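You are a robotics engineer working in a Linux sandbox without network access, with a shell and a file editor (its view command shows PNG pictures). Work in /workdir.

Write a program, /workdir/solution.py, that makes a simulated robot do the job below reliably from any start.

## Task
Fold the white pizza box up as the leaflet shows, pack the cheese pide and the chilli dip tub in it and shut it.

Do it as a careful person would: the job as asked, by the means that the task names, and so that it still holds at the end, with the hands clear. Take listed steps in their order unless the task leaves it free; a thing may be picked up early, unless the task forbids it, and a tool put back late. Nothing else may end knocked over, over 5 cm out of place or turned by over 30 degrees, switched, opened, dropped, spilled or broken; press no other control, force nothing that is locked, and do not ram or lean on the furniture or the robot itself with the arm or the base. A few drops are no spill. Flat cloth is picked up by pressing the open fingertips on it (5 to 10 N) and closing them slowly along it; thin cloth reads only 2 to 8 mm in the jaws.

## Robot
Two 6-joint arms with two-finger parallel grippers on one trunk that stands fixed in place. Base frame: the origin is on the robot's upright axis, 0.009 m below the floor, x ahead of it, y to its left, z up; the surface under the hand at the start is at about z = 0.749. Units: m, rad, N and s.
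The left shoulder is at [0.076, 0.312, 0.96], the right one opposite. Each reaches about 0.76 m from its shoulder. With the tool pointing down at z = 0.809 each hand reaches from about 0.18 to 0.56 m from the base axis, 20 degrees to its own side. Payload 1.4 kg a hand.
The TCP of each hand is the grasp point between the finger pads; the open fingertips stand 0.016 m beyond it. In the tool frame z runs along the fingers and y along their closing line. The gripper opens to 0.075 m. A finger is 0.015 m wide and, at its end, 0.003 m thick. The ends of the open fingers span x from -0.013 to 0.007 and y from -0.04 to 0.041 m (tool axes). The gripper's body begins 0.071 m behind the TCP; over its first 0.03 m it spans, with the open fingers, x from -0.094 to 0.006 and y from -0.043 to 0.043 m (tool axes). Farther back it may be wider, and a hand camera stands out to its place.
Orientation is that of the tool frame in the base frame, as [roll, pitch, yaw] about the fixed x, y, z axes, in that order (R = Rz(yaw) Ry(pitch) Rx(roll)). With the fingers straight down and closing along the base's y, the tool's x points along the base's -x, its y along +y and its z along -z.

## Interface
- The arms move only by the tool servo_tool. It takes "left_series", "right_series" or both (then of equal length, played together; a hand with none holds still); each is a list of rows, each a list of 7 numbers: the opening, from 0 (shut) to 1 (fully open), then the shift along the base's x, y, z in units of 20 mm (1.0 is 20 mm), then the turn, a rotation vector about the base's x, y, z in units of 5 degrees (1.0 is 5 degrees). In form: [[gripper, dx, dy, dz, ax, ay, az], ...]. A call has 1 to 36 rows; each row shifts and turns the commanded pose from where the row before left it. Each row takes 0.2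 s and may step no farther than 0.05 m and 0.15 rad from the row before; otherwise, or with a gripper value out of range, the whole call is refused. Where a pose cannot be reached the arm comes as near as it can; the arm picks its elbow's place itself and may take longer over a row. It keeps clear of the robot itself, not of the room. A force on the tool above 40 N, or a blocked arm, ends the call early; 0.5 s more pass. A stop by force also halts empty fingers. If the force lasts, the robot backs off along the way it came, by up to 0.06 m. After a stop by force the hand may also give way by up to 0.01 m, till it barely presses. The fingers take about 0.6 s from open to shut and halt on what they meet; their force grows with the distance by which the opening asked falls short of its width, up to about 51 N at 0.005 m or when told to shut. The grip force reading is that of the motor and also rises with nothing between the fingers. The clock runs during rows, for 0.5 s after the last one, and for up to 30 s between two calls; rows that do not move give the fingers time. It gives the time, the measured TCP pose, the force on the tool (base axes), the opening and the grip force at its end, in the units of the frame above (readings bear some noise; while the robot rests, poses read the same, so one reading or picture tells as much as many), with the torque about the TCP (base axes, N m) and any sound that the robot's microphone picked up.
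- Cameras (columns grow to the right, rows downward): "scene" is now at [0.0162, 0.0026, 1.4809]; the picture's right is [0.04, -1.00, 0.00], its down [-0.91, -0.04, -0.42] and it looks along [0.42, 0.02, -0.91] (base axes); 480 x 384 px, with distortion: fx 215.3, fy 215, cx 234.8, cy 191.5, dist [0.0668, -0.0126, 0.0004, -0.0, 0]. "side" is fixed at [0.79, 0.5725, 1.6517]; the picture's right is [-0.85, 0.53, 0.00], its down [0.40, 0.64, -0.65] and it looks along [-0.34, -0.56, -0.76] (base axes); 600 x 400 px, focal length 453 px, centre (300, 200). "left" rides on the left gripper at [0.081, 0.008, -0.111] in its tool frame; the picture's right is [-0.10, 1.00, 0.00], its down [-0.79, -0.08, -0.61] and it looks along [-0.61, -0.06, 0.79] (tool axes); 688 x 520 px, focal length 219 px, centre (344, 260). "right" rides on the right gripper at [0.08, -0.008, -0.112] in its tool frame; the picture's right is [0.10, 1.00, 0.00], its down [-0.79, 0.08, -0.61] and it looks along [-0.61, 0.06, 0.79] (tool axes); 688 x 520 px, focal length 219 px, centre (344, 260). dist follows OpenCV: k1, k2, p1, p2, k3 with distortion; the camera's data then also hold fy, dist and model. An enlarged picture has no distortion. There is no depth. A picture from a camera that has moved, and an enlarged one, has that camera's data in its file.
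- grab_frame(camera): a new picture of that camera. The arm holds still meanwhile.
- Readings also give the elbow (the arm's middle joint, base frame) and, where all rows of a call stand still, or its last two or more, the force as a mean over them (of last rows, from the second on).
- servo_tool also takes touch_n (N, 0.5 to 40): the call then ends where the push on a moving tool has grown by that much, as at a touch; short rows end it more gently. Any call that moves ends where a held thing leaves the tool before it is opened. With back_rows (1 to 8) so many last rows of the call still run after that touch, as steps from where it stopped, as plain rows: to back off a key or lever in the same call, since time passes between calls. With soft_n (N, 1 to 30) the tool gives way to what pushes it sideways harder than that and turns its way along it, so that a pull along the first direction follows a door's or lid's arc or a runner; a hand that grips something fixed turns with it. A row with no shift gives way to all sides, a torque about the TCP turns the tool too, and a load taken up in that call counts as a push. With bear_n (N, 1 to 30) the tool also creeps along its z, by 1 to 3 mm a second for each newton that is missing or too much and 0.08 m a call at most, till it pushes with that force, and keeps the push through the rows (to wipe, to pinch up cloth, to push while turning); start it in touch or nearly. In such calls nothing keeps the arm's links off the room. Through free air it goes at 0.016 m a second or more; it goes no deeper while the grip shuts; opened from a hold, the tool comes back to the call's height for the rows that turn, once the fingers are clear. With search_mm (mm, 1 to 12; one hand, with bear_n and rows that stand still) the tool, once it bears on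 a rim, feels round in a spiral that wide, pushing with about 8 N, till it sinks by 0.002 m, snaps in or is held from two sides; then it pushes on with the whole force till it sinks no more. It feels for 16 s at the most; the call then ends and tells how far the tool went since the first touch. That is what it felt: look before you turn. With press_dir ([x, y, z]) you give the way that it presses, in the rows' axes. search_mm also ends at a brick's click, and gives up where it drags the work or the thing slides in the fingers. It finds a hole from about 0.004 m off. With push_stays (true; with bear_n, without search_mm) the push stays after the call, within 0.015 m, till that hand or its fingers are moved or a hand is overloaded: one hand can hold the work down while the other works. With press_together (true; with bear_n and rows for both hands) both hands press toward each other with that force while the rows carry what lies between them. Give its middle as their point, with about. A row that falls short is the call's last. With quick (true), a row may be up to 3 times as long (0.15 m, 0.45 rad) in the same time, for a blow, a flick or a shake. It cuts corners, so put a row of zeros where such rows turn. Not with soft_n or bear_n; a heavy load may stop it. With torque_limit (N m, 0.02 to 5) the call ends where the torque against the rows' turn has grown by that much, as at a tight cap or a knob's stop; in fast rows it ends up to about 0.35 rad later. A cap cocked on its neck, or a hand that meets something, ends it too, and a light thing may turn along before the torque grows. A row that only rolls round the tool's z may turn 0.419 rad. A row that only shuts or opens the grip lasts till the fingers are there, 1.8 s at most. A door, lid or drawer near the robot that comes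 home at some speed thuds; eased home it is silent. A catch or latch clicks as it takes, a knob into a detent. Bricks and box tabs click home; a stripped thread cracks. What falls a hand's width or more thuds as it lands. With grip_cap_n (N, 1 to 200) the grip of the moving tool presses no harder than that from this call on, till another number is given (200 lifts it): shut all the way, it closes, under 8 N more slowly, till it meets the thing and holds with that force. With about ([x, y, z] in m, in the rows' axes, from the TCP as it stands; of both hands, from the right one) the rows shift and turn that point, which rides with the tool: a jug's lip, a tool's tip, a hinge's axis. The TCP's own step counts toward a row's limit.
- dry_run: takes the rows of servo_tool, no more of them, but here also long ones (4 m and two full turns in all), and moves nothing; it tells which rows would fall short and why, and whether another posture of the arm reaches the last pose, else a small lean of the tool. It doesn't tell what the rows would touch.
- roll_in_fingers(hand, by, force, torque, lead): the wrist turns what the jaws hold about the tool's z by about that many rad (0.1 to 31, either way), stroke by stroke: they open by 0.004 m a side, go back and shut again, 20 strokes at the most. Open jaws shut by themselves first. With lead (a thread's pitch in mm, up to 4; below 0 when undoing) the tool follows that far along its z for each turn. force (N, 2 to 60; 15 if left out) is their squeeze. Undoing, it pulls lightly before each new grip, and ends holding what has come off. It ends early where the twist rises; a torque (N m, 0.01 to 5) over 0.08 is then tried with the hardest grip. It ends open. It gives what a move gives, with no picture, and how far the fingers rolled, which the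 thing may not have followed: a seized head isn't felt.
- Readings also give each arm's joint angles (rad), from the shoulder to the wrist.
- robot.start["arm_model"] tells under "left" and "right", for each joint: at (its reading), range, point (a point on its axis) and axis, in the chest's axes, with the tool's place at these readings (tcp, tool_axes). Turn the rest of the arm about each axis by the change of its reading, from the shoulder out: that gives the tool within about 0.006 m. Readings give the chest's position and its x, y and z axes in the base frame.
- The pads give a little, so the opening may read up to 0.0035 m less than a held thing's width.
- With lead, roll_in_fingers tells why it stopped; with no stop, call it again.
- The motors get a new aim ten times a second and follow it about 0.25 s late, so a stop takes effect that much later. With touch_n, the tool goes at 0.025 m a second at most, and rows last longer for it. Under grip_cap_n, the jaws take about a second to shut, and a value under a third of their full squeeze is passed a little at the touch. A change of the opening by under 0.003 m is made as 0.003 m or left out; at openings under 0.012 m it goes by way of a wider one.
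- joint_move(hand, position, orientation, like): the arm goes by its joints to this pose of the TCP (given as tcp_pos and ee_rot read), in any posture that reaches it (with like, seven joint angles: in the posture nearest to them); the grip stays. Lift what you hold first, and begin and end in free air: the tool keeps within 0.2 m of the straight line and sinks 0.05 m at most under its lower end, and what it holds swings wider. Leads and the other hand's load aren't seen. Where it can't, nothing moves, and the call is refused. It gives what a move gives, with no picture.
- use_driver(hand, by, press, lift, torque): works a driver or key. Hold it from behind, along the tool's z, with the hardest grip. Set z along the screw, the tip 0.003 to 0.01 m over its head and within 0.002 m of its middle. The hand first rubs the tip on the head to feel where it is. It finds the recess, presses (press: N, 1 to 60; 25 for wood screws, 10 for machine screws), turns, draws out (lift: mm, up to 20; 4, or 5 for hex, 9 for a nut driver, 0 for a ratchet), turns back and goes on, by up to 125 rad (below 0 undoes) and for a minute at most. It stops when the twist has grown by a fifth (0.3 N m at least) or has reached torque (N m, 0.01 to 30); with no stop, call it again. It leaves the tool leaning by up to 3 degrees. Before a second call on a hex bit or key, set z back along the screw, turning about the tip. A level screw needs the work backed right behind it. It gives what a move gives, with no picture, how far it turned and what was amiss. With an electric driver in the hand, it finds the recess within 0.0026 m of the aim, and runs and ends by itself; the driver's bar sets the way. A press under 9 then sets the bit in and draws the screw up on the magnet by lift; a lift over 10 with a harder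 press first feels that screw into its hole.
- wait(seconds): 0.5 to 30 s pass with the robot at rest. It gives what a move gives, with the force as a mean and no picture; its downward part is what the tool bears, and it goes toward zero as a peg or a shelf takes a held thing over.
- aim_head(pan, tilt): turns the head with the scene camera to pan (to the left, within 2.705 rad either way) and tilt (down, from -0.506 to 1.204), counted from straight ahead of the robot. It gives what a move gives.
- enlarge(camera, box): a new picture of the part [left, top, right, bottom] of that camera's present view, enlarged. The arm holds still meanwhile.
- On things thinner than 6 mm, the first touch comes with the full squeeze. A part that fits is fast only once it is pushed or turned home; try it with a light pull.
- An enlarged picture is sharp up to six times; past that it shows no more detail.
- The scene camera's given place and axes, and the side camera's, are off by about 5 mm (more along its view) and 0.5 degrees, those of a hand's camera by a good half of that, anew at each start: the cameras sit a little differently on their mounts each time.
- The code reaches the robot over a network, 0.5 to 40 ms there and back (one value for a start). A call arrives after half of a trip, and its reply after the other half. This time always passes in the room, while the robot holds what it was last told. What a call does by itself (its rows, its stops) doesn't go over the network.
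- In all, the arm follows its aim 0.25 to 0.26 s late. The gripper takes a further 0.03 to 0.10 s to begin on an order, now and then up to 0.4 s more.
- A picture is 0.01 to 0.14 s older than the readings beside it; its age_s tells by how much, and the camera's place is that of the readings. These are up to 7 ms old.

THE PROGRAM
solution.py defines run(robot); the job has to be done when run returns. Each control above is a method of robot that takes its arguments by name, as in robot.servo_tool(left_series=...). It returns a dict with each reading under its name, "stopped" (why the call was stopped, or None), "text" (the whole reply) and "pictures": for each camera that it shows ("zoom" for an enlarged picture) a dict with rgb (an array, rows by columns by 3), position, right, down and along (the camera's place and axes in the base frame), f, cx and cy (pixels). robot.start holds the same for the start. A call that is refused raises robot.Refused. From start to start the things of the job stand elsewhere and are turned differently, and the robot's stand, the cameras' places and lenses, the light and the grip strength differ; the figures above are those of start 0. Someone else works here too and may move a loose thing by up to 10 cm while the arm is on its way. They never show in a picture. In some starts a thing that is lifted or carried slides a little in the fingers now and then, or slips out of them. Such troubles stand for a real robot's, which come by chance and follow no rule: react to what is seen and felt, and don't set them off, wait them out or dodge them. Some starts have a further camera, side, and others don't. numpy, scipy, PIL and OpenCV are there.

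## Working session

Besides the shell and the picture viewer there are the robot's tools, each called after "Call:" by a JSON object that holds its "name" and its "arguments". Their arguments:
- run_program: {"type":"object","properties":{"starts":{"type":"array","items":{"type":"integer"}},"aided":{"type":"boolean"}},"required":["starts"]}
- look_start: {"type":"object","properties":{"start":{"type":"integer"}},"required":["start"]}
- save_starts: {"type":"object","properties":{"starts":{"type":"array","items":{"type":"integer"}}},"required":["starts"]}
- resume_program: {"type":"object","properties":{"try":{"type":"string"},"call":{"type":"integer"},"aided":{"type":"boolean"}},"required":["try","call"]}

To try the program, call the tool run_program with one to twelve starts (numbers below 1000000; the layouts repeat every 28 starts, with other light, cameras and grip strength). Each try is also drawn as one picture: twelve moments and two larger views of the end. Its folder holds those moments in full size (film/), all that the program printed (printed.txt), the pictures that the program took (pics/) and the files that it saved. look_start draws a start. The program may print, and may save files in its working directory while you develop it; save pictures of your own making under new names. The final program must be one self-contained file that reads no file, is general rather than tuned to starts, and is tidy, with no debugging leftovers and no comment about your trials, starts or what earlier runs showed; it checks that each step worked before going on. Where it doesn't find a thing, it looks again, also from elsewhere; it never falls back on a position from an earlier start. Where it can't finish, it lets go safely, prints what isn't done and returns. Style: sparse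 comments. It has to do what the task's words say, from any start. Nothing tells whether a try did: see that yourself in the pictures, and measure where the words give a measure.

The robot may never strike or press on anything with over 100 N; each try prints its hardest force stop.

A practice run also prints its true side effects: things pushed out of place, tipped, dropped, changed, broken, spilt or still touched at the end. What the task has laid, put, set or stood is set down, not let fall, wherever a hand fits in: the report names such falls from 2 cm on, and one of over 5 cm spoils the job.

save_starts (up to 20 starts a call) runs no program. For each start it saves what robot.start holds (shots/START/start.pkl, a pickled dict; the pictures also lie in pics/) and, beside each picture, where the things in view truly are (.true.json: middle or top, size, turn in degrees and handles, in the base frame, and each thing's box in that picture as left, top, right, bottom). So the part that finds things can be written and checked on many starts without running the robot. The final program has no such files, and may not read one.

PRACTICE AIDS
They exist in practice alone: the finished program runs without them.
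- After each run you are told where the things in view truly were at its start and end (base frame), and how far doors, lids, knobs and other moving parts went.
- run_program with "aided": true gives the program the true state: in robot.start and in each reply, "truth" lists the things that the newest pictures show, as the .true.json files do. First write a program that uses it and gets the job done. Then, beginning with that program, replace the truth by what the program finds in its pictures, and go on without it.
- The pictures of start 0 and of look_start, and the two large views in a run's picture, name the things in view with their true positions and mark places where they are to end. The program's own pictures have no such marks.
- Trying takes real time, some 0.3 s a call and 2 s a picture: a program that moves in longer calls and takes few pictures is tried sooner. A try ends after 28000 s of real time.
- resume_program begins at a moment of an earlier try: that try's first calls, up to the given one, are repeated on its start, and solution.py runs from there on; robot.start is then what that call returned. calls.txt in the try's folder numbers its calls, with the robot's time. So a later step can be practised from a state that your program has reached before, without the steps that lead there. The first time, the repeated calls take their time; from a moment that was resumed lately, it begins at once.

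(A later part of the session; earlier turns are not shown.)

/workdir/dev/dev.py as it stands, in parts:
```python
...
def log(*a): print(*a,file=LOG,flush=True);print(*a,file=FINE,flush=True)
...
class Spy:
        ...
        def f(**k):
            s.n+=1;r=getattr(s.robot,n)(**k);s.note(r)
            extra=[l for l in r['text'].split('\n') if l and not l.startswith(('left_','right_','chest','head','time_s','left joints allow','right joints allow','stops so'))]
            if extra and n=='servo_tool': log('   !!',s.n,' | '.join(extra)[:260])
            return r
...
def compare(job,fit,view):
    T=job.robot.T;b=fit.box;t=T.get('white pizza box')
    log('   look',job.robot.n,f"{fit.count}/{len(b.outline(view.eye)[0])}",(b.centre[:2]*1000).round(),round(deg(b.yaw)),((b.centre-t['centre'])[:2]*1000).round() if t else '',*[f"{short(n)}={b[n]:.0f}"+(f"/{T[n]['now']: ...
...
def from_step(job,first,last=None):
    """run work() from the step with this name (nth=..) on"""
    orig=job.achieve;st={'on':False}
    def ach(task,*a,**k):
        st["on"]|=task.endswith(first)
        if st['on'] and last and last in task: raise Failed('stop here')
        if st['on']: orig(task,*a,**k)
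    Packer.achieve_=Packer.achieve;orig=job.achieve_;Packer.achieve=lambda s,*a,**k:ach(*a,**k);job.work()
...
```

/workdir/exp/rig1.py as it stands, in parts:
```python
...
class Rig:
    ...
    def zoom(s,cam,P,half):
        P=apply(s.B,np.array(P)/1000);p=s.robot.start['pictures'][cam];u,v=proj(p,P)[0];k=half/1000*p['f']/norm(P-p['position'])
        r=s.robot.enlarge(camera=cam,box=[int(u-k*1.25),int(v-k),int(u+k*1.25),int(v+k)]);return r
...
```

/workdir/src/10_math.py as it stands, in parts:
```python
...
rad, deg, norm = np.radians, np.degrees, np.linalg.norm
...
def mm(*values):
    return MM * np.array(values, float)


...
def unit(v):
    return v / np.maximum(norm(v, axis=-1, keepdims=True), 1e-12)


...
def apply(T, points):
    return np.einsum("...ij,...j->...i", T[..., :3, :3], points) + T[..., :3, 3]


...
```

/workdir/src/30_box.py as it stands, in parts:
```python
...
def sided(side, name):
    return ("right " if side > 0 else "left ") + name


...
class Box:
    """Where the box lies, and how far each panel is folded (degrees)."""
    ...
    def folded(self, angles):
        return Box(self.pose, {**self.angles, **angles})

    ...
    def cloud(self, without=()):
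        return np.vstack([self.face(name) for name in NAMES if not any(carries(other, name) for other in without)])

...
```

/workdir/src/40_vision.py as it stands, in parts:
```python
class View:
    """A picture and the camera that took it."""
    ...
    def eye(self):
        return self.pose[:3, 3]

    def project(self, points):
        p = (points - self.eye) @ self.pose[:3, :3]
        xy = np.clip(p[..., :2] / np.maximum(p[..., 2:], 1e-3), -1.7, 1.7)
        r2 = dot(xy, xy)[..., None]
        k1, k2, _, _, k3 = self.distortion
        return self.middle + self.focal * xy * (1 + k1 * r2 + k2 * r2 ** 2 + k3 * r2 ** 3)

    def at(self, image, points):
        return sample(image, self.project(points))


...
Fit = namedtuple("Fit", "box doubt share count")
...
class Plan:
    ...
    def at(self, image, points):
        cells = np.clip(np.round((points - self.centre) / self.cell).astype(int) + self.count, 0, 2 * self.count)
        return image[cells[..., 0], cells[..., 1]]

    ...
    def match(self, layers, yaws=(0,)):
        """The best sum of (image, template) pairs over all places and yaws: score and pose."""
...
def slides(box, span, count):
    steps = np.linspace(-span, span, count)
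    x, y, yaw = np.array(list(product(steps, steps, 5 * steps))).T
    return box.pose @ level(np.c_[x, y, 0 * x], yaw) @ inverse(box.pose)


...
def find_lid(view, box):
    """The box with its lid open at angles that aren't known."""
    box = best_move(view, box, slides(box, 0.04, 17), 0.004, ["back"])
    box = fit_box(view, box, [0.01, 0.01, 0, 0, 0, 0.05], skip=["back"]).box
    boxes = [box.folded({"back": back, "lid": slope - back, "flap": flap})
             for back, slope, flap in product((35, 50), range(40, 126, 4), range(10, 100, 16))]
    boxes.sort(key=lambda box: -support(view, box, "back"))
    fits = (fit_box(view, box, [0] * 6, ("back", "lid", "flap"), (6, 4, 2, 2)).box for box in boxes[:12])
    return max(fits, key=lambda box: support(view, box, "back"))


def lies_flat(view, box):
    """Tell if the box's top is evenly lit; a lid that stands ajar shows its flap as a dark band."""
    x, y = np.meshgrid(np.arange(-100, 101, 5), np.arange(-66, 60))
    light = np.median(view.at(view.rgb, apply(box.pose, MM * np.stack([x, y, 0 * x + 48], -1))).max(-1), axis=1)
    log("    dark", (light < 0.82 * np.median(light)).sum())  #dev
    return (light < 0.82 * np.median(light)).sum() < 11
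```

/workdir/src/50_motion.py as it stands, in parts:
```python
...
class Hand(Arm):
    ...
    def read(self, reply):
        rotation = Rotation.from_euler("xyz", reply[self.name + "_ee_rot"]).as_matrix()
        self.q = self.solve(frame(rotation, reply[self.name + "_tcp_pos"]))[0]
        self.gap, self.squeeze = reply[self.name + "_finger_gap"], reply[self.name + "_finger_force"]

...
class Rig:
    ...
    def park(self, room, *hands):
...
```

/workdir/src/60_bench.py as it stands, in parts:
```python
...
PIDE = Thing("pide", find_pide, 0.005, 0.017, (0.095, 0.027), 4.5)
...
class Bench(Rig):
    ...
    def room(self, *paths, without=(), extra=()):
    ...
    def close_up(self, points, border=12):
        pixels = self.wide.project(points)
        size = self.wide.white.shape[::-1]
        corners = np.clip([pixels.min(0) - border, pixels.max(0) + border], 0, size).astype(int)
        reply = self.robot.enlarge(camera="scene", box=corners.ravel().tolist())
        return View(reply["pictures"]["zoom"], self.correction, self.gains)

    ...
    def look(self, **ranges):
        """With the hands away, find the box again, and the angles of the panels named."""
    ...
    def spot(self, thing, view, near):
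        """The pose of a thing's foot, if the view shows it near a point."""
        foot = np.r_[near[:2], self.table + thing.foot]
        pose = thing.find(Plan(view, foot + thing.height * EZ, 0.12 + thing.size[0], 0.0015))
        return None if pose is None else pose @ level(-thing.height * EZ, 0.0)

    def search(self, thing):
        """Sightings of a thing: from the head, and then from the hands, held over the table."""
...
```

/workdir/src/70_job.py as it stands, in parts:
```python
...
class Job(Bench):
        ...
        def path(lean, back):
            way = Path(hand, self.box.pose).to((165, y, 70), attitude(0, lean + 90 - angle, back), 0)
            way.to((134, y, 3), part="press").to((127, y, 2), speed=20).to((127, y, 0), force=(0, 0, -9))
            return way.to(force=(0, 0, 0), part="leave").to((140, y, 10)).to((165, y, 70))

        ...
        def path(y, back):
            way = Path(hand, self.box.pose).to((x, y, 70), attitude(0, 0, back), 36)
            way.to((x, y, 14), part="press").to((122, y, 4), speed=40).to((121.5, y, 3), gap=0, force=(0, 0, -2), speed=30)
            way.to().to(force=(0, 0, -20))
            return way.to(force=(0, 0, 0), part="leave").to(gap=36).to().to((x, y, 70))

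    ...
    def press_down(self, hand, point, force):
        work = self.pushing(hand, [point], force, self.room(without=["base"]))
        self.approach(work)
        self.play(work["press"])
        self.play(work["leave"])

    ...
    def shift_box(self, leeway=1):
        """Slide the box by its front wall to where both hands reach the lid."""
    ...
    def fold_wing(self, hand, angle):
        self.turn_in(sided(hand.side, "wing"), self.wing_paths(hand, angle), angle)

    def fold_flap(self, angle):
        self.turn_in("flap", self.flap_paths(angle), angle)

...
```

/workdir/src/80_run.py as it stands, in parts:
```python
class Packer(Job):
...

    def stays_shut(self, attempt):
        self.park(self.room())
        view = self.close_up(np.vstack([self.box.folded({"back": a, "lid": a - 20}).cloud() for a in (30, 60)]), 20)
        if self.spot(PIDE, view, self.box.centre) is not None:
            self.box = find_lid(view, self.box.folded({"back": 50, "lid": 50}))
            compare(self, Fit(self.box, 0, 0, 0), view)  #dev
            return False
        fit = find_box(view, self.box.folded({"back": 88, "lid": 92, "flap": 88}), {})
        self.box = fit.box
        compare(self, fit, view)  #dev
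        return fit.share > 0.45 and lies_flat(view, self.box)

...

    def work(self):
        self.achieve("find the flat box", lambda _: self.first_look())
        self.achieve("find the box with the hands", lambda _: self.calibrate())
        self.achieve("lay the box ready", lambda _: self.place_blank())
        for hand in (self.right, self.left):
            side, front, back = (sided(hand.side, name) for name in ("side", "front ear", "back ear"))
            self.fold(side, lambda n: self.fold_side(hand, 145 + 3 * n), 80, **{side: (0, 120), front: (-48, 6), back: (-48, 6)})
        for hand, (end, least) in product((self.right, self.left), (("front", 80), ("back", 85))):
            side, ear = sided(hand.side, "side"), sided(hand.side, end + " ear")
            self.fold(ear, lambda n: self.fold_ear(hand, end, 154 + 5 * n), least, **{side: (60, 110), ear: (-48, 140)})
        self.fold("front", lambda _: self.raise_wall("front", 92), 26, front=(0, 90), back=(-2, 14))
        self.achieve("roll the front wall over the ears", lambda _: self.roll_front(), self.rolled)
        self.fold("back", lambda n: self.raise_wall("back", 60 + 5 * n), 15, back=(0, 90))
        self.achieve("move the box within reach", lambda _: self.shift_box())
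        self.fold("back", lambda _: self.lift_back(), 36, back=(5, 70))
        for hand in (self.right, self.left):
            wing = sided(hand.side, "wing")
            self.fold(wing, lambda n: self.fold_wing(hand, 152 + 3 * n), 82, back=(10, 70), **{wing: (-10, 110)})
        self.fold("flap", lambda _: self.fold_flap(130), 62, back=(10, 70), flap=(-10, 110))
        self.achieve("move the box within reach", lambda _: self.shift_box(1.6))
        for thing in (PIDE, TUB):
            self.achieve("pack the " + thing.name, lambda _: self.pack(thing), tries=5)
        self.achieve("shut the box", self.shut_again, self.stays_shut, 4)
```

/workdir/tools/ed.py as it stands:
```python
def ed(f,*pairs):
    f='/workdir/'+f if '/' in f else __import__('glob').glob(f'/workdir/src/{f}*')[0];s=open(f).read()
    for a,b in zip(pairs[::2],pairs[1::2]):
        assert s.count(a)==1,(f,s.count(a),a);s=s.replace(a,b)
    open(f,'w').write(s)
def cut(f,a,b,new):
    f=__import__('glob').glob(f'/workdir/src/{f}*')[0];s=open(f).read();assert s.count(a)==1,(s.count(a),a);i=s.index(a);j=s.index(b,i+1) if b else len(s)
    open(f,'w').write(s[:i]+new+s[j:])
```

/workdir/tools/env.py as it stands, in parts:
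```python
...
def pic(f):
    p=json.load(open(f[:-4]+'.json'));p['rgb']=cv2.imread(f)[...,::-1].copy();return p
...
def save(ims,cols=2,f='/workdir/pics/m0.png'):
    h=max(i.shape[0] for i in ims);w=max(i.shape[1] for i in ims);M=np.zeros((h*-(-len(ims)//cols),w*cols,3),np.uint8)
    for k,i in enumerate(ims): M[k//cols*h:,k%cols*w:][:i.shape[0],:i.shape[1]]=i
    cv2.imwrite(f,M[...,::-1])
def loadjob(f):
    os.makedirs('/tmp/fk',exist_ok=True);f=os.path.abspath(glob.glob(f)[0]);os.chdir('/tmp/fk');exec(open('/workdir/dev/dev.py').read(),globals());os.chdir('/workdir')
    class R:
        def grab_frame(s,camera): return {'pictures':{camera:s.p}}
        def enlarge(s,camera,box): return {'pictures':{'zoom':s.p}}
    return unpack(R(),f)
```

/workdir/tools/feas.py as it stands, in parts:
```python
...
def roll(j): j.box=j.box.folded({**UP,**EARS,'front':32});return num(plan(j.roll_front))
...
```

View /workdir/pics/m0.png

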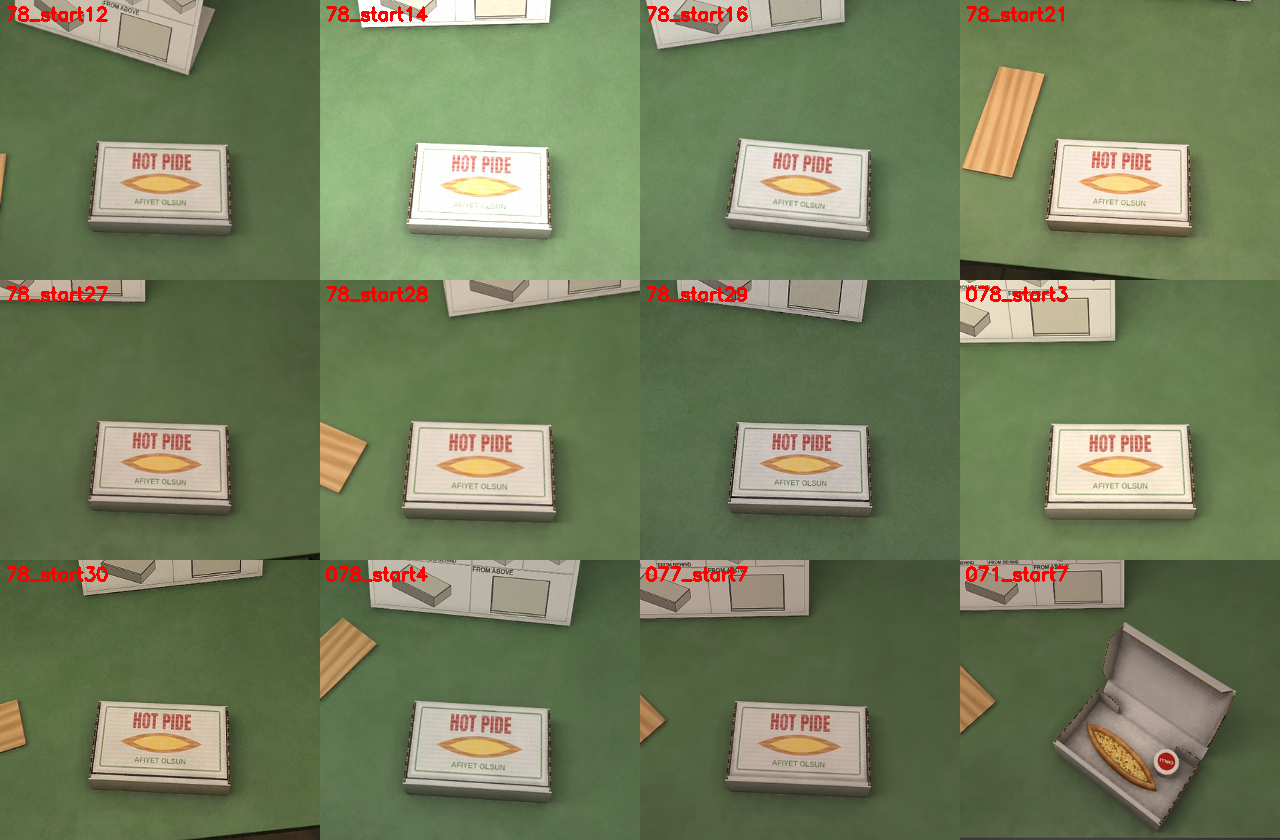

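```bash
cd /workdir && sed -n '1,/^def find_box/p' src/40_vision.py | sed -n '/^def edge\|^def fit_box\|^def support\|^def best_move\|^def contrast/,/^$/p' | head -90; sed -n '/def outline/,/^$/p' src/30_box.py
```

```text
def edge_pixels(view, box, skip=()):
    """The box's outline in a view: index, place, pixel, and outward direction in the picture."""
    index, points, out = box.outline(view.eye, skip)
    pixels = view.project(points)
    along = view.project(points + 0.001 * np.cross(out, box.frames[EDGE_OWNER[index], :3, 2])) - pixels
    normal = unit(along[:, ::-1] * [-1, 1])
    return index, points, pixels, normal * np.sign(dot(normal, view.project(points + 0.001 * out) - pixels))[:, None]

def edge_profiles(view, pixels, normal, offsets):
    """How sharply card ends at these offsets from each pixel."""
    n = normal[:, None]
    line = pixels[:, None] + n * offsets[:, None]
    inside = ((line > 5) & (line < np.array(view.white.shape[::-1]) - 5)).all(-1)
    step = sample(view.paleness, line - n) - sample(view.paleness, line + n)
    step *= sample(view.rgb[..., 2].copy(), line) / (sample(view.rgb[..., 2].copy(), line - 2.5 * n) + 1)
    step = np.maximum(step, 2 * (sample(view.greenness, line + n) - sample(view.greenness, line - n)))
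    return step * inside * (sample(view.card, line - 2.5 * n) > 0.5)

def fit_box(view, box, spread, free=(), reaches=(8, 5, 3, 2, 2), skip=()):
    """Lay the box's outline on the edges in the view. Spread: how far its pose may be off; free: panels to turn."""
    spreads = np.r_[spread, [rad(10) * (name in free) for name in NAMES]]
    x, first = np.zeros(len(spreads)), box
    for reach in reaches:
        pivots = apply(box.frames, np.array([p.pivot for p in PANELS.values()]))
        axes = np.einsum("nij,nj->ni", box.frames[:, :3, :3], [p.axis for p in PANELS.values()])
        offsets = np.arange(-reach, reach + 0.01, 0.25)
        index, points, pixels, normal = edge_pixels(view, box, skip)
        step = edge_profiles(view, pixels, normal, offsets)
        misses = offsets[(step * (1 - 0.3 * (offsets / reach) ** 2)).argmax(1)]
        good = (step.max(1) > 0.08) & (abs(misses) < reach)
        pull = np.stack([dot(view.project(points + 1e-4 * e) - pixels, normal) for e in np.eye(3)], 1) / 1e-4
        swing = dot(np.cross(axes, points[:, None] - pivots), pull[:, None]) * CARRIED.T[EDGE_OWNER[index]]
        slopes, misses = np.c_[pull, np.cross(points - box.centre, pull), swing][good], misses[good]
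        J, change = slopes * spreads, np.zeros(len(x))
        for scale in np.geomspace(reach, reach / 5, 5):
            trust = 1 / (1 + ((misses - J @ change) / scale) ** 2) / max(1, reach / 3) ** 2
            change = np.linalg.solve(J.T * trust @ J + np.eye(len(x)), J.T * trust @ misses - x)
        x += change
        moved = x * spreads
        box = Box(nudged(first.pose, moved), {name: first[name] + a for name, a in zip(NAMES, deg(moved[6:]))})
    count = (abs(misses - J @ change) < 1).sum()
    doubt = inverse(slopes.T * trust @ slopes + np.diag(np.r_[[0.1] * 6, spreads[6:] + 1e-5] ** -2))
    return Fit(box, doubt[:6, :6], count / max(len(index), 1), count)

def best_move(view, box, moves, blur, skip=()):
    """The one of these moves after which the box's outline has card inside it and table outside it."""
    _, points, _, normal = (column[::3] for column in edge_pixels(view, box, skip))
    pixels = view.project(apply(moves[:, None], points))
    inner, outer = (pixels + s * normal * view.focal / norm(points - view.eye, axis=1)[:, None] for s in (-blur, blur))
    score = dot(sample(view.card, inner), sample(view.green, outer)) - sample(view.green, inner).sum(-1)
    return Box(moves[score.argmax()] @ box.pose, box.angles)

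def support(view, box, name):
    """How well the view bears out this panel and those that hang on it."""
    carried = CARRIED[NAMES.index(name)]
    faces = np.vstack([apply(T, points) for T, points, moves in zip(box.frames, FACE_POINTS, carried) if moves])
    index, _, pixels, normal = edge_pixels(view, box)
    step = edge_profiles(view, pixels, normal, np.arange(-1.5, 1.6, 0.75))
    cuts, points = box.cuts(view.eye)
    edges = (np.clip(step.max(1) / 0.2, 0, 1) - 0.35)[carried[EDGE_OWNER[index]] & ~np.isin(index, cuts)]
    cores = (view.at(view.cuts, points) - 0.35)[carried[EDGE_OWNER[cuts]]]
    return edges.sum() + 2 * cores.sum() - 0.5 * view.at(view.green, faces).sum()

    def outline(self, eye, skip=()):
        """The edges at which white card is seen to end: index, place and outward direction."""
        T = self.frames[EDGE_OWNER]
        normal, out = T[:, :3, 2], np.einsum("nij,nj->ni", T[:, :3, :3], EDGE_OUT)
        points = apply(T, EDGE_POINT)
        sight = unit(eye - points)
        facing = dot(normal, sight)
        points = points + normal * np.sign(facing)[:, None] * CARD / 2
        seen = (self.depths(eye, points - 0.001 * out).min(0) > 0.999) & (abs(facing) > 0.08)
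        seen &= normal[:, 2] * np.sign(facing) > -0.1
        seen &= ~CARRIED[[NAMES.index(name) for name in skip]].any(0)[EDGE_OWNER]
        band = dot(out, sight) > 0.25
        against_table = np.isinf(self.depths(eye, points + 0.003 * out).min(0))
        slot = (EDGE_OWNER == 0) & EDGE_CUT
        keep = np.flatnonzero(seen & ((EDGE_CUT & band) | (against_table & ~band) | slot))
        return keep, points[keep], out[keep]
```

```bash
cd /workdir && sed -n '/^def slides/,/^$/p' src/40_vision.py; python3 - <<'E'
exec(open('tools/ed.py').read())
ed('40','def lies_flat(view, box):','''def find_shut(view, box):
    """The box as a shut block, and how much of that block's outline stands out against the table."""
    corners = mm(*product((-123, 123), (-73, 73), (0, 49)))
    hull = corners[cv2.convexHull(np.float32(view.project(apply(box.pose, corners))), returnPoints=False).ravel()]
    rim = np.linspace(hull, np.roll(hull, 1, axis=0), 16).reshape(-1, 3)
    pose = box.pose
    for span, blur in ((0.04, 0.01), (0.008, 0.003), (0, 0.007)):
        poses = slides(Box(pose), span, 17) @ pose
        inner, outer = (view.at(view.green, apply(poses[:, None], rim + s * unit(rim - rim.mean(0)))) for s in (-blur, blur))
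        scores = (outer - inner).mean(1)
        pose = poses[scores.argmax()] if span else pose
    return Box(pose, box.angles).folded({"back": 88, "lid": 92, "flap": 88}), scores.max()


def lies_flat(view, box):''')
E
cat > /tmp/s.py <<'E'
exec(open('/workdir/tools/env.py').read())
import re
ims=[]
for d in sorted(glob.glob('/workdir/runs/0[5-7]*')):
    L=open(d+'/log.txt').read() if os.path.exists(d+'/log.txt') else ''
    if not re.search(r'r.press.*\n.*r.leave.*\n.*look.*lid=',L[-1500:]): continue
    C=sorted(glob.glob(d+'/cp*'),key=lambda f:int(f.split('cp')[1].split('_')[0]))
    m=re.match('resume (.*)',L)
    C=([m[1]] if m else [])+C
    j=loadjob(C[-1])
    if j.box['lid']>80: j=loadjob(C[-2])
    globals()['log']=lambda *a:D.append(a[1]);D=[]
    v=View(pic(sorted(glob.glob(d+'/pics/*zoom.png'))[-1]),j.correction,j.gains)
    t=time.time();b,s=find_shut(v,j.box);lies_flat(v,b)
    print(d[-11:],round(s,2),D,(b.centre[:2]*1000).round(),round(deg(b.yaw)),re.findall(r'back=\d+/(\d+)\S* lid=\d+/(\d+)',L)[-1],j.spot(PIDE,v,j.box.centre) is not None,end=' |')
E
python3 /tmp/s.py | sed 's/np.int64//g' | tr '|' '\n'
```

```text
def slides(box, span, count):
    steps = np.linspace(-span, span, count)
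    x, y, yaw = np.array(list(product(steps, steps, 5 * steps))).T
    return box.pose @ level(np.c_[x, y, 0 * x], yaw) @ inverse(box.pose)

/066_start9 1.0 [(7)] [375.  -7.] -94 ('90', '93') False 
070_start20 1.0 [(6)] [375.  -4.] -92 ('87', '94') False 
071_start10 1.0 [(6)] [375.  -0.] -92 ('89', '93') False 
071_start15 1.0 [(6)] [371.   1.] -92 ('88', '94') False 
071_start17 1.0 [(5)] [384.  -0.] -91 ('88', '95') False 
071_start18 1.0 [(6)] [371.   1.] -93 ('89', '95') False 
071_start23 1.0 [(7)] [373.  -1.] -92 ('90', '93') False 
071_start24 1.0 [(5)] [378.   3.] -91 ('88', '94') False 
/071_start5 1.0 [(6)] [376.  -4.] -93 ('89', '93') False 
/071_start6 1.0 [(6)] [377.  -2.] -92 ('88', '95') False 
/071_start8 1.0 [(5)] [376.  -0.] -93 ('88', '95') False 
/077_start7 1.0 [(5)] [382.  -4.] -93 ('90', '93') False 
078_start12 1.0 [(5)] [378.   2.] -92 ('88', '95') False 
078_start14 1.0 [(0)] [379.  -2.] -92 ('88', '95') False 
078_start16 1.0 [(5)] [375.  -5.] -95 ('88', '95') False 
078_start21 1.0 [(5)] [372.  -1.] -93 ('88', '95') False 
078_start27 1.0 [(6)] [379.  -0.] -92 ('89', '94') False 
078_start28 1.0 [(4)] [373.   3.] -92 ('89', '94') False 
078_start29 1.0 [(7)] [373.   0.] -92 ('89', '93') False 
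/078_start3 1.0 [(7)] [377.  -2.] -90 ('89', '94') False 
078_start30 1.0 [(7)] [378.  -2.] -93 ('89', '94') False 
/078_start4 1.0 [(5)] [379.  -2.] -94 ('88', '95') False 
```

```bash
cd /workdir && cat > /tmp/s.py <<'E'
exec(open('/workdir/tools/env.py').read())
import re
ims=[]
for d in sorted(glob.glob('/workdir/runs/05[3-9]*')+glob.glob('/workdir/runs/06[0-5]*'))+['/workdir/runs/071_start7']:
    L=open(d+'/log.txt').read() if os.path.exists(d+'/log.txt') else ''
    if 'tuck' not in L: continue
    C=sorted(glob.glob(d+'/cp*'),key=lambda f:int(f.split('cp')[1].split('_')[0]))
    m=re.match('resume (.*)',L)
    C=([m[1]] if m else [])+C
    j=loadjob(C[-1])
    if j.box['lid']>80: continue
    globals()['log']=lambda *a:D.append(int(a[1]));D=[]
    Z=sorted(glob.glob(d+'/pics/*zoom.png'))
    if not Z: continue
    v=View(pic(Z[-1]),j.correction,j.gains)
    if v.eye[2]<1.3: continue
    t=time.time();b,s=find_shut(v,j.box);lies_flat(v,b)
    im=cv2.resize(cv2.imread(Z[-1])[...,::-1],(280,240));cv2.putText(im,f"{d[-11:]} {s:.2f} {D} {j.spot(PIDE,v,j.box.centre) is not None}",(2,15),0,.5,(255,0,0),2);ims.append(im)
save(ims[:8],4)
E
python3 /tmp/s.py
```

```text
(no output)
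```

View /workdir/pics/m0.png

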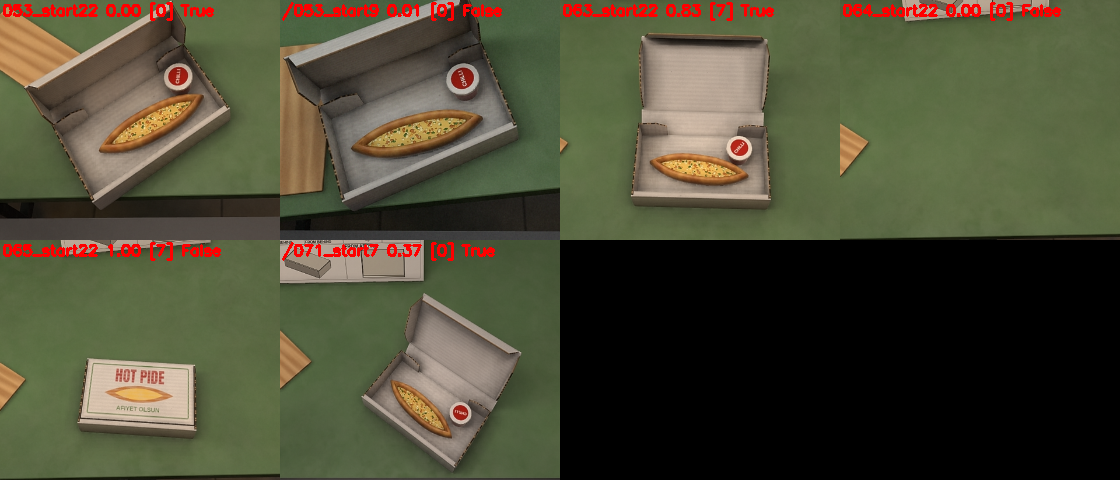

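```bash
cd /workdir && python3 - <<'E'
exec(open('tools/ed.py').read())
cut('80','    def stays_shut','    def work(','''    def lid_view(self):
        self.park(self.room())
        return self.close_up(np.vstack([self.box.folded({"back": a, "lid": a - 20}).cloud() for a in (30, 60)]), 20)

    def look_at_lid(self):
        self.box = find_lid(self.lid_view(), self.box)
        compare(self, Fit(self.box, 0, 0, 0), self.wide)  #dev

    def stays_shut(self, attempt):
        view = self.lid_view()
        shut, match = find_shut(view, self.box)
        log("   shut?", match)  #dev
        if match < 0.75 or self.spot(PIDE, view, self.box.centre) is not None:
            return self.look_at_lid()
        self.box = shut
        return lies_flat(view, shut)

    def shut_again(self, attempt):
        """Shut the lid; from the second time on, first set the box straight and crease again what may be in the way."""
        if self.box["back"] + self.box["lid"] > 150:
            return self.press_down(self.right, (30, -40, 46), 12)
        if attempt:
            self.shift_box()
            for hand in self.hands:
                if attempt == 2 or self.box[sided(hand.side, "wing")] < 83:
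                    self.fold_wing(hand, 155)
                    self.look_at_lid()
            if self.box["flap"] < 60:
                self.fold_flap(130)
                self.look_at_lid()
                self.shift_box(1.6)
        self.shut()

''')
E
tools/build <<'E'
FROM='071_start7/cp451'
def script(job,resumed): from_step(job,'shut the box')
E
```

```text
(no output)
```

Call:
{"name": "resume_program", "arguments": {"try": "071_start7", "call": 451, "aided": true}}

```text
start 7: the program ran to its end; ended at 1260 s after 80 calls; force stops 0; side effects: none; picture: runs/082_start7/film.png
truly, at the start (base frame, m): white pizza box middle [0.397, 0.043, 0.742], turned -94.0 degrees; cheese pide middle [0.496, 0.372, 0.757], turned 45.0 degrees; white pizza box inside top [0.399, 0.043, 0.743], turned -94.0 degrees; chilli dip tub middle [0.351, -0.216, 0.756], turned 119.0 degrees; white pizza box right front ear middle [0.291, -0.095, 0.742], turned to -0.0 degrees (shut 90.0, open 0.0); white pizza box left front ear middle [0.31, 0.193, 0.742], turned to -0.0 degrees (shut 90.0, open 0.0); white pizza box left side middle [0.406, 0.186, 0.742], turned to 0.0 degrees (shut 90.0, open 0.0); white pizza box right side middle [0.388, -0.101, 0.742], turned to 0.0 degrees (shut 90.0, open 0.0); white pizza box front wall middle [0.303, 0.049, 0.742], turned to -0.0 degrees (shut 90.0, open 0.0); white pizza box wall top middle [0.277, 0.051, 0.742], turned to -0.0 degrees (shut 90.0, open 0.0); white pizza box left back ear middle [0.5, 0.18, 0.742], turned to 0.0 degrees (shut 90.0, open 0.0); white pizza box inner wall middle [0.252, 0.052, 0.742], turned to -0.0 degrees (shut 90.0, open 0.0); white pizza box right back ear middle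 [0.481, -0.107, 0.742], turned to 0.0 degrees (shut 90.0, open 0.0); white pizza box back wall middle [0.491, 0.036, 0.742], turned to -0.0 degrees (shut 90.0, open 0.0); white pizza box left lid wing middle [0.592, 0.164, 0.742], turned to 0.0 degrees (shut 90.0, open 0.0); pide board middle [0.496, 0.372, 0.743], turned -43.0 degrees
truly, at the end (base frame, m): white pizza box middle [0.428, 0.02, 0.742], turned -86.0 degrees; cheese pide middle [0.418, 0.033, 0.754], turned -94.0 degrees; white pizza box inside top [0.43, 0.02, 0.743], turned -86.0 degrees; chilli dip tub middle [0.456, -0.05, 0.759], turned 112.0 degrees; pide board middle [0.495, 0.372, 0.743], turned -43.0 degrees
truly, parts that move: white pizza box right front ear turns from 90 (shut) to 0 (open) degrees: -0 at the start, -0 to 96.1 on the way, 89.9 at the end; white pizza box left front ear turns from 90 (shut) to 0 (open) degrees: -0 at the start, -0 to 96.2 on the way, 92.4 at the end; white pizza box left side turns from 90 (shut) to 0 (open) degrees: 0 at the start, 0 to 90.9 on the way, 87.1 at the end; white pizza box right side turns from 90 (shut) to 0 (open) degrees: 0 at the start, 0 to 91 on the way, 87.9 at the end; white pizza box front wall turns from 90 (shut) to 0 (open) degrees: -0 at the start, -0 to 90.5 on the way, 44.5 at the end; white pizza box wall top turns from 90 (shut) to 0 (open) degrees: -0 at the start, -0 to 89 on the way, 54 at the end; white pizza box left back ear turns from 90 (shut) to 0 (open) degrees: 0 at the start, 0 to 90.7 on the way, 88 at the end; white pizza box inner wall turns from 90 (shut) to 0 (open) degrees: -0 at the start, -0 to 115.9 on the way, 68.2 at the end
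Trouble (shut the box): the right hand is held up
Trouble (shut the box): the right hand is held up
Trouble (shut the box): the box is not where it was seen
```

```bash
cd /workdir && cat runs/082_start7/log.txt | sed 's/ front=[0-9]*\/.*back=/ back=/; s/ [RL][SFB]=[0-9]*\/[0-9?]*//g' | grep -v "plan\|sight\|leave" | cut -c1-170 | tr -s ' '| head -70
```

```text
resume /workdir/runs/071_start7/cp451_1058.pkl
 l.down (53 -70 37) e(3 -3 0) F(0 1 -1) r.down (85 180 46) e(0 1 -3) F(-1 1 0) 
 l.grip (53 -68 37) e(3 -1 0) F(0 0 0) g13 
 r.fold (39 8 127) e(-6 26 17) F(-1 -3 -6) back=91 lid=42 RB=91 box+[2 1 0 1 0]
 l.tuck (56 -78 39) e(6 -10 0) F(-1 1 -1) g10 r.tuck (38 3 115) e(-7 27 15) F(-1 -3 -5) flap=120 box+[-13 -5 0 -6 0]
ERROR Failed('the right hand is held up') [('shut', 1710), ('play', 828)]
 shut? 0.7515564
 look 463 0/361 [366. 4.] -102 [ 3. -2.] back=4/79? lid=63/34? flap=74/75? RF=92 RW=81/81 LF=91 LW=85/84?
AGAIN shut the box
 found tub [370. -72.] 0 [-6. -3.] 95.0 0
 shift to [0.37 0.01] -89.99999999999999
 l.down (2 -68 31) e(2 0 3) F(-1 0 -2) back=45 lid=21 flap=75 box+[ -6 6 0 -13 0]
 l.grip (2 -70 29) e(2 -2 1) F(0 0 -1) g9 box+[8 3 0 5 0]
 l.slide (-5 -66 29) e(3 -2 1) F(0 0 0) g9 box+[ 5 6 0 11 0]
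 look 478 200/389 [371. 11.] -91 [-5. -4.] back=4/45? lid=63/21? flap=74/75? RF=92 RW=81/81? LF=91 LW=85/84?
 r.down (120 130 102) e(-1 -1 2) F(0 1 -1) l.press (83 -67 25) e(3 1 3) F(-3 1 -5) back=41
 l.grip (82 -67 24) e(2 1 2) F(-1 0 -13) g9 inner=96 box+[2 0 0 0 0]
 r.grip (117 132 102) e(-4 1 2) F(0 0 0) g3 lid=18
 r.lift (124 59 133) e(2 11 -4) F(1 -6 7) g3 back=74 lid=8 flap=72 RW=78 box+[-8 -5 7 -4 3]
 clamp 49.7 0.0021 
 r.fold (129 66 156) e(33 -7 21) F(-7 5 -6) g22 rim=65 inner=114 back=52 lid=11 flap=63 RW=88 box+[-20 -5 17 -8 8]
 r.ease (113 110 132) e(-1 2 -1) F(0 0 0) rim=69 inner=111 back=44 lid=16 flap=70 RW=82 box+[ 24 11 -24 11 -11]
 look 493 0/291 [355. 16.] -92 [-20. -2.] back=47/44? lid=3/17? flap=74/70? RF=92 RW=90/82? LF=91 LW=85/84?
 l.down (50 -68 39) e(0 -1 2) F(0 2 -3) g31 r.down (86 172 59) e(1 2 -3) F(-1 1 0) front=33 lid=18 RF=88 LS=85 LF=86 box+[14 -4 0 -1 0]
 l.grip (50 -70 37) e(0 -3 0) F(1 1 -1) front=40 back=47 box+[ 5 0 0 -1 0]
 r.fold (46 -23 106) e(1 -5 -4) F(0 0 -1) lid=64 RS=86 RB=96 RW=84
 l.tuck (51 -70 39) e(1 -2 0) F(0 0 -1) r.tuck (46 -27 96) e(1 -3 -5) F(0 0 -1) lid=68
 l.lower (53 -69 39) e(3 -1 0) F(0 0 0) r.lower (46 -32 80) e(1 0 -2) F(-1 0 -2) front=43 lid=75
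 l.enter (52 -70 37) e(2 -2 -2) F(-1 0 -1) r.enter (46 -33 75) e(1 1 1) F(-2 0 -4) front=38 lid=78 flap=57 LS=87
 l.shut (52 -71 38) e(2 -3 -1) F(0 0 0) r.shut (46 -35 66) e(1 2 2) F(-2 0 -4) inner=69 lid=81 flap=42 RW=87
 r.press (45 -35 50) e(0 3 5) F(-2 1 -11) front=30 rim=58 inner=76 lid=89 flap=15 RS=91 RF=95 RB=92 LF=95 LW=88
 shut? 0.817393
 look 510 0/379 [378. -3.] -88 [-28. -1.] back=29/90? lid=66/70? flap=48/36? RW=90/85? LW=85/85?
AGAIN shut the box
 found tub [428. -74.] 0 [-5. -3.] 110.0 0
 shift to [0.37 0. ] -89.99999999999999
 l.down (122 74 115) e(3 -7 1) F(0 4 -3) r.press (61 -44 50) e(-19 24 28) F(-2 1 -10) g28 front=44 lid=52 flap=39 RS=90 RF=94 RW=82 LS=89 LF=94 LB=88 box+[28 3 0 
ERROR Failed('the right hand is held up') [('fold_wing', 1663), ('turn_in', 1652), ('play', 828)]
 shut? 0.8141276
 look 521 0/374 [403. 16.] -86 [-25. -4.] back=43/50? lid=53/52? flap=46/39? RW=90/82? LW=85/85?
AGAIN shut the box
 found tub [450. -54.] 0 [-6. -4.] 112.0 0
 shift to [0.37 0. ] -89.99999999999999
ERROR Failed('the box is not where it was seen') [('shift_box', 1568), ('approach', 1341)]
 shut? 0.8463542
 look 531 0/382 [403. 14.] -86 [-25. -6.] back=48/50? lid=48/52? flap=46/39? RW=90/82? LW=85/85?
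AGAIN shut the box
ERROR Failed('it did not work in 4 tries') [('from_step', 1909), ('work', 1816), ('<lambda>', 1909), ('ach', 1908), ('achieve', 1751)]
```

```bash
cd /workdir && python3 - <<'E'
exec(open('tools/ed.py').read())
cut('80','    def shut_again','    def work(','''    def shut_again(self, attempt):
        """Shut the lid; from the second time on, first crease a flattened flap again and set the box straight."""
        if self.box["back"] + self.box["lid"] > 150:
            return self.press_down(self.right, (30, -40, 46), 12)
        if attempt and self.box["flap"] < 60:
            self.shift_box()
            self.fold_flap(130)
            self.look_at_lid()
        if attempt:
            self.shift_box(1.6)
        self.shut()

''')
ed('80','152 + 3 * n), 82,','152 + 3 * n), 83,','match < 0.75','match < 0.8')
ed('40','product((35, 50), range(40, 126, 4)','product((35, 43, 51), range(40, 126, 4)','("back", "lid", "flap"), (6, 4, 2, 2)','("lid", "flap"), (6, 4, 2, 2)')
E
tools/build <<'E'
def script(job,resumed): job.work()
E
cp -r src old/src_083
```

```text
(no output)
```

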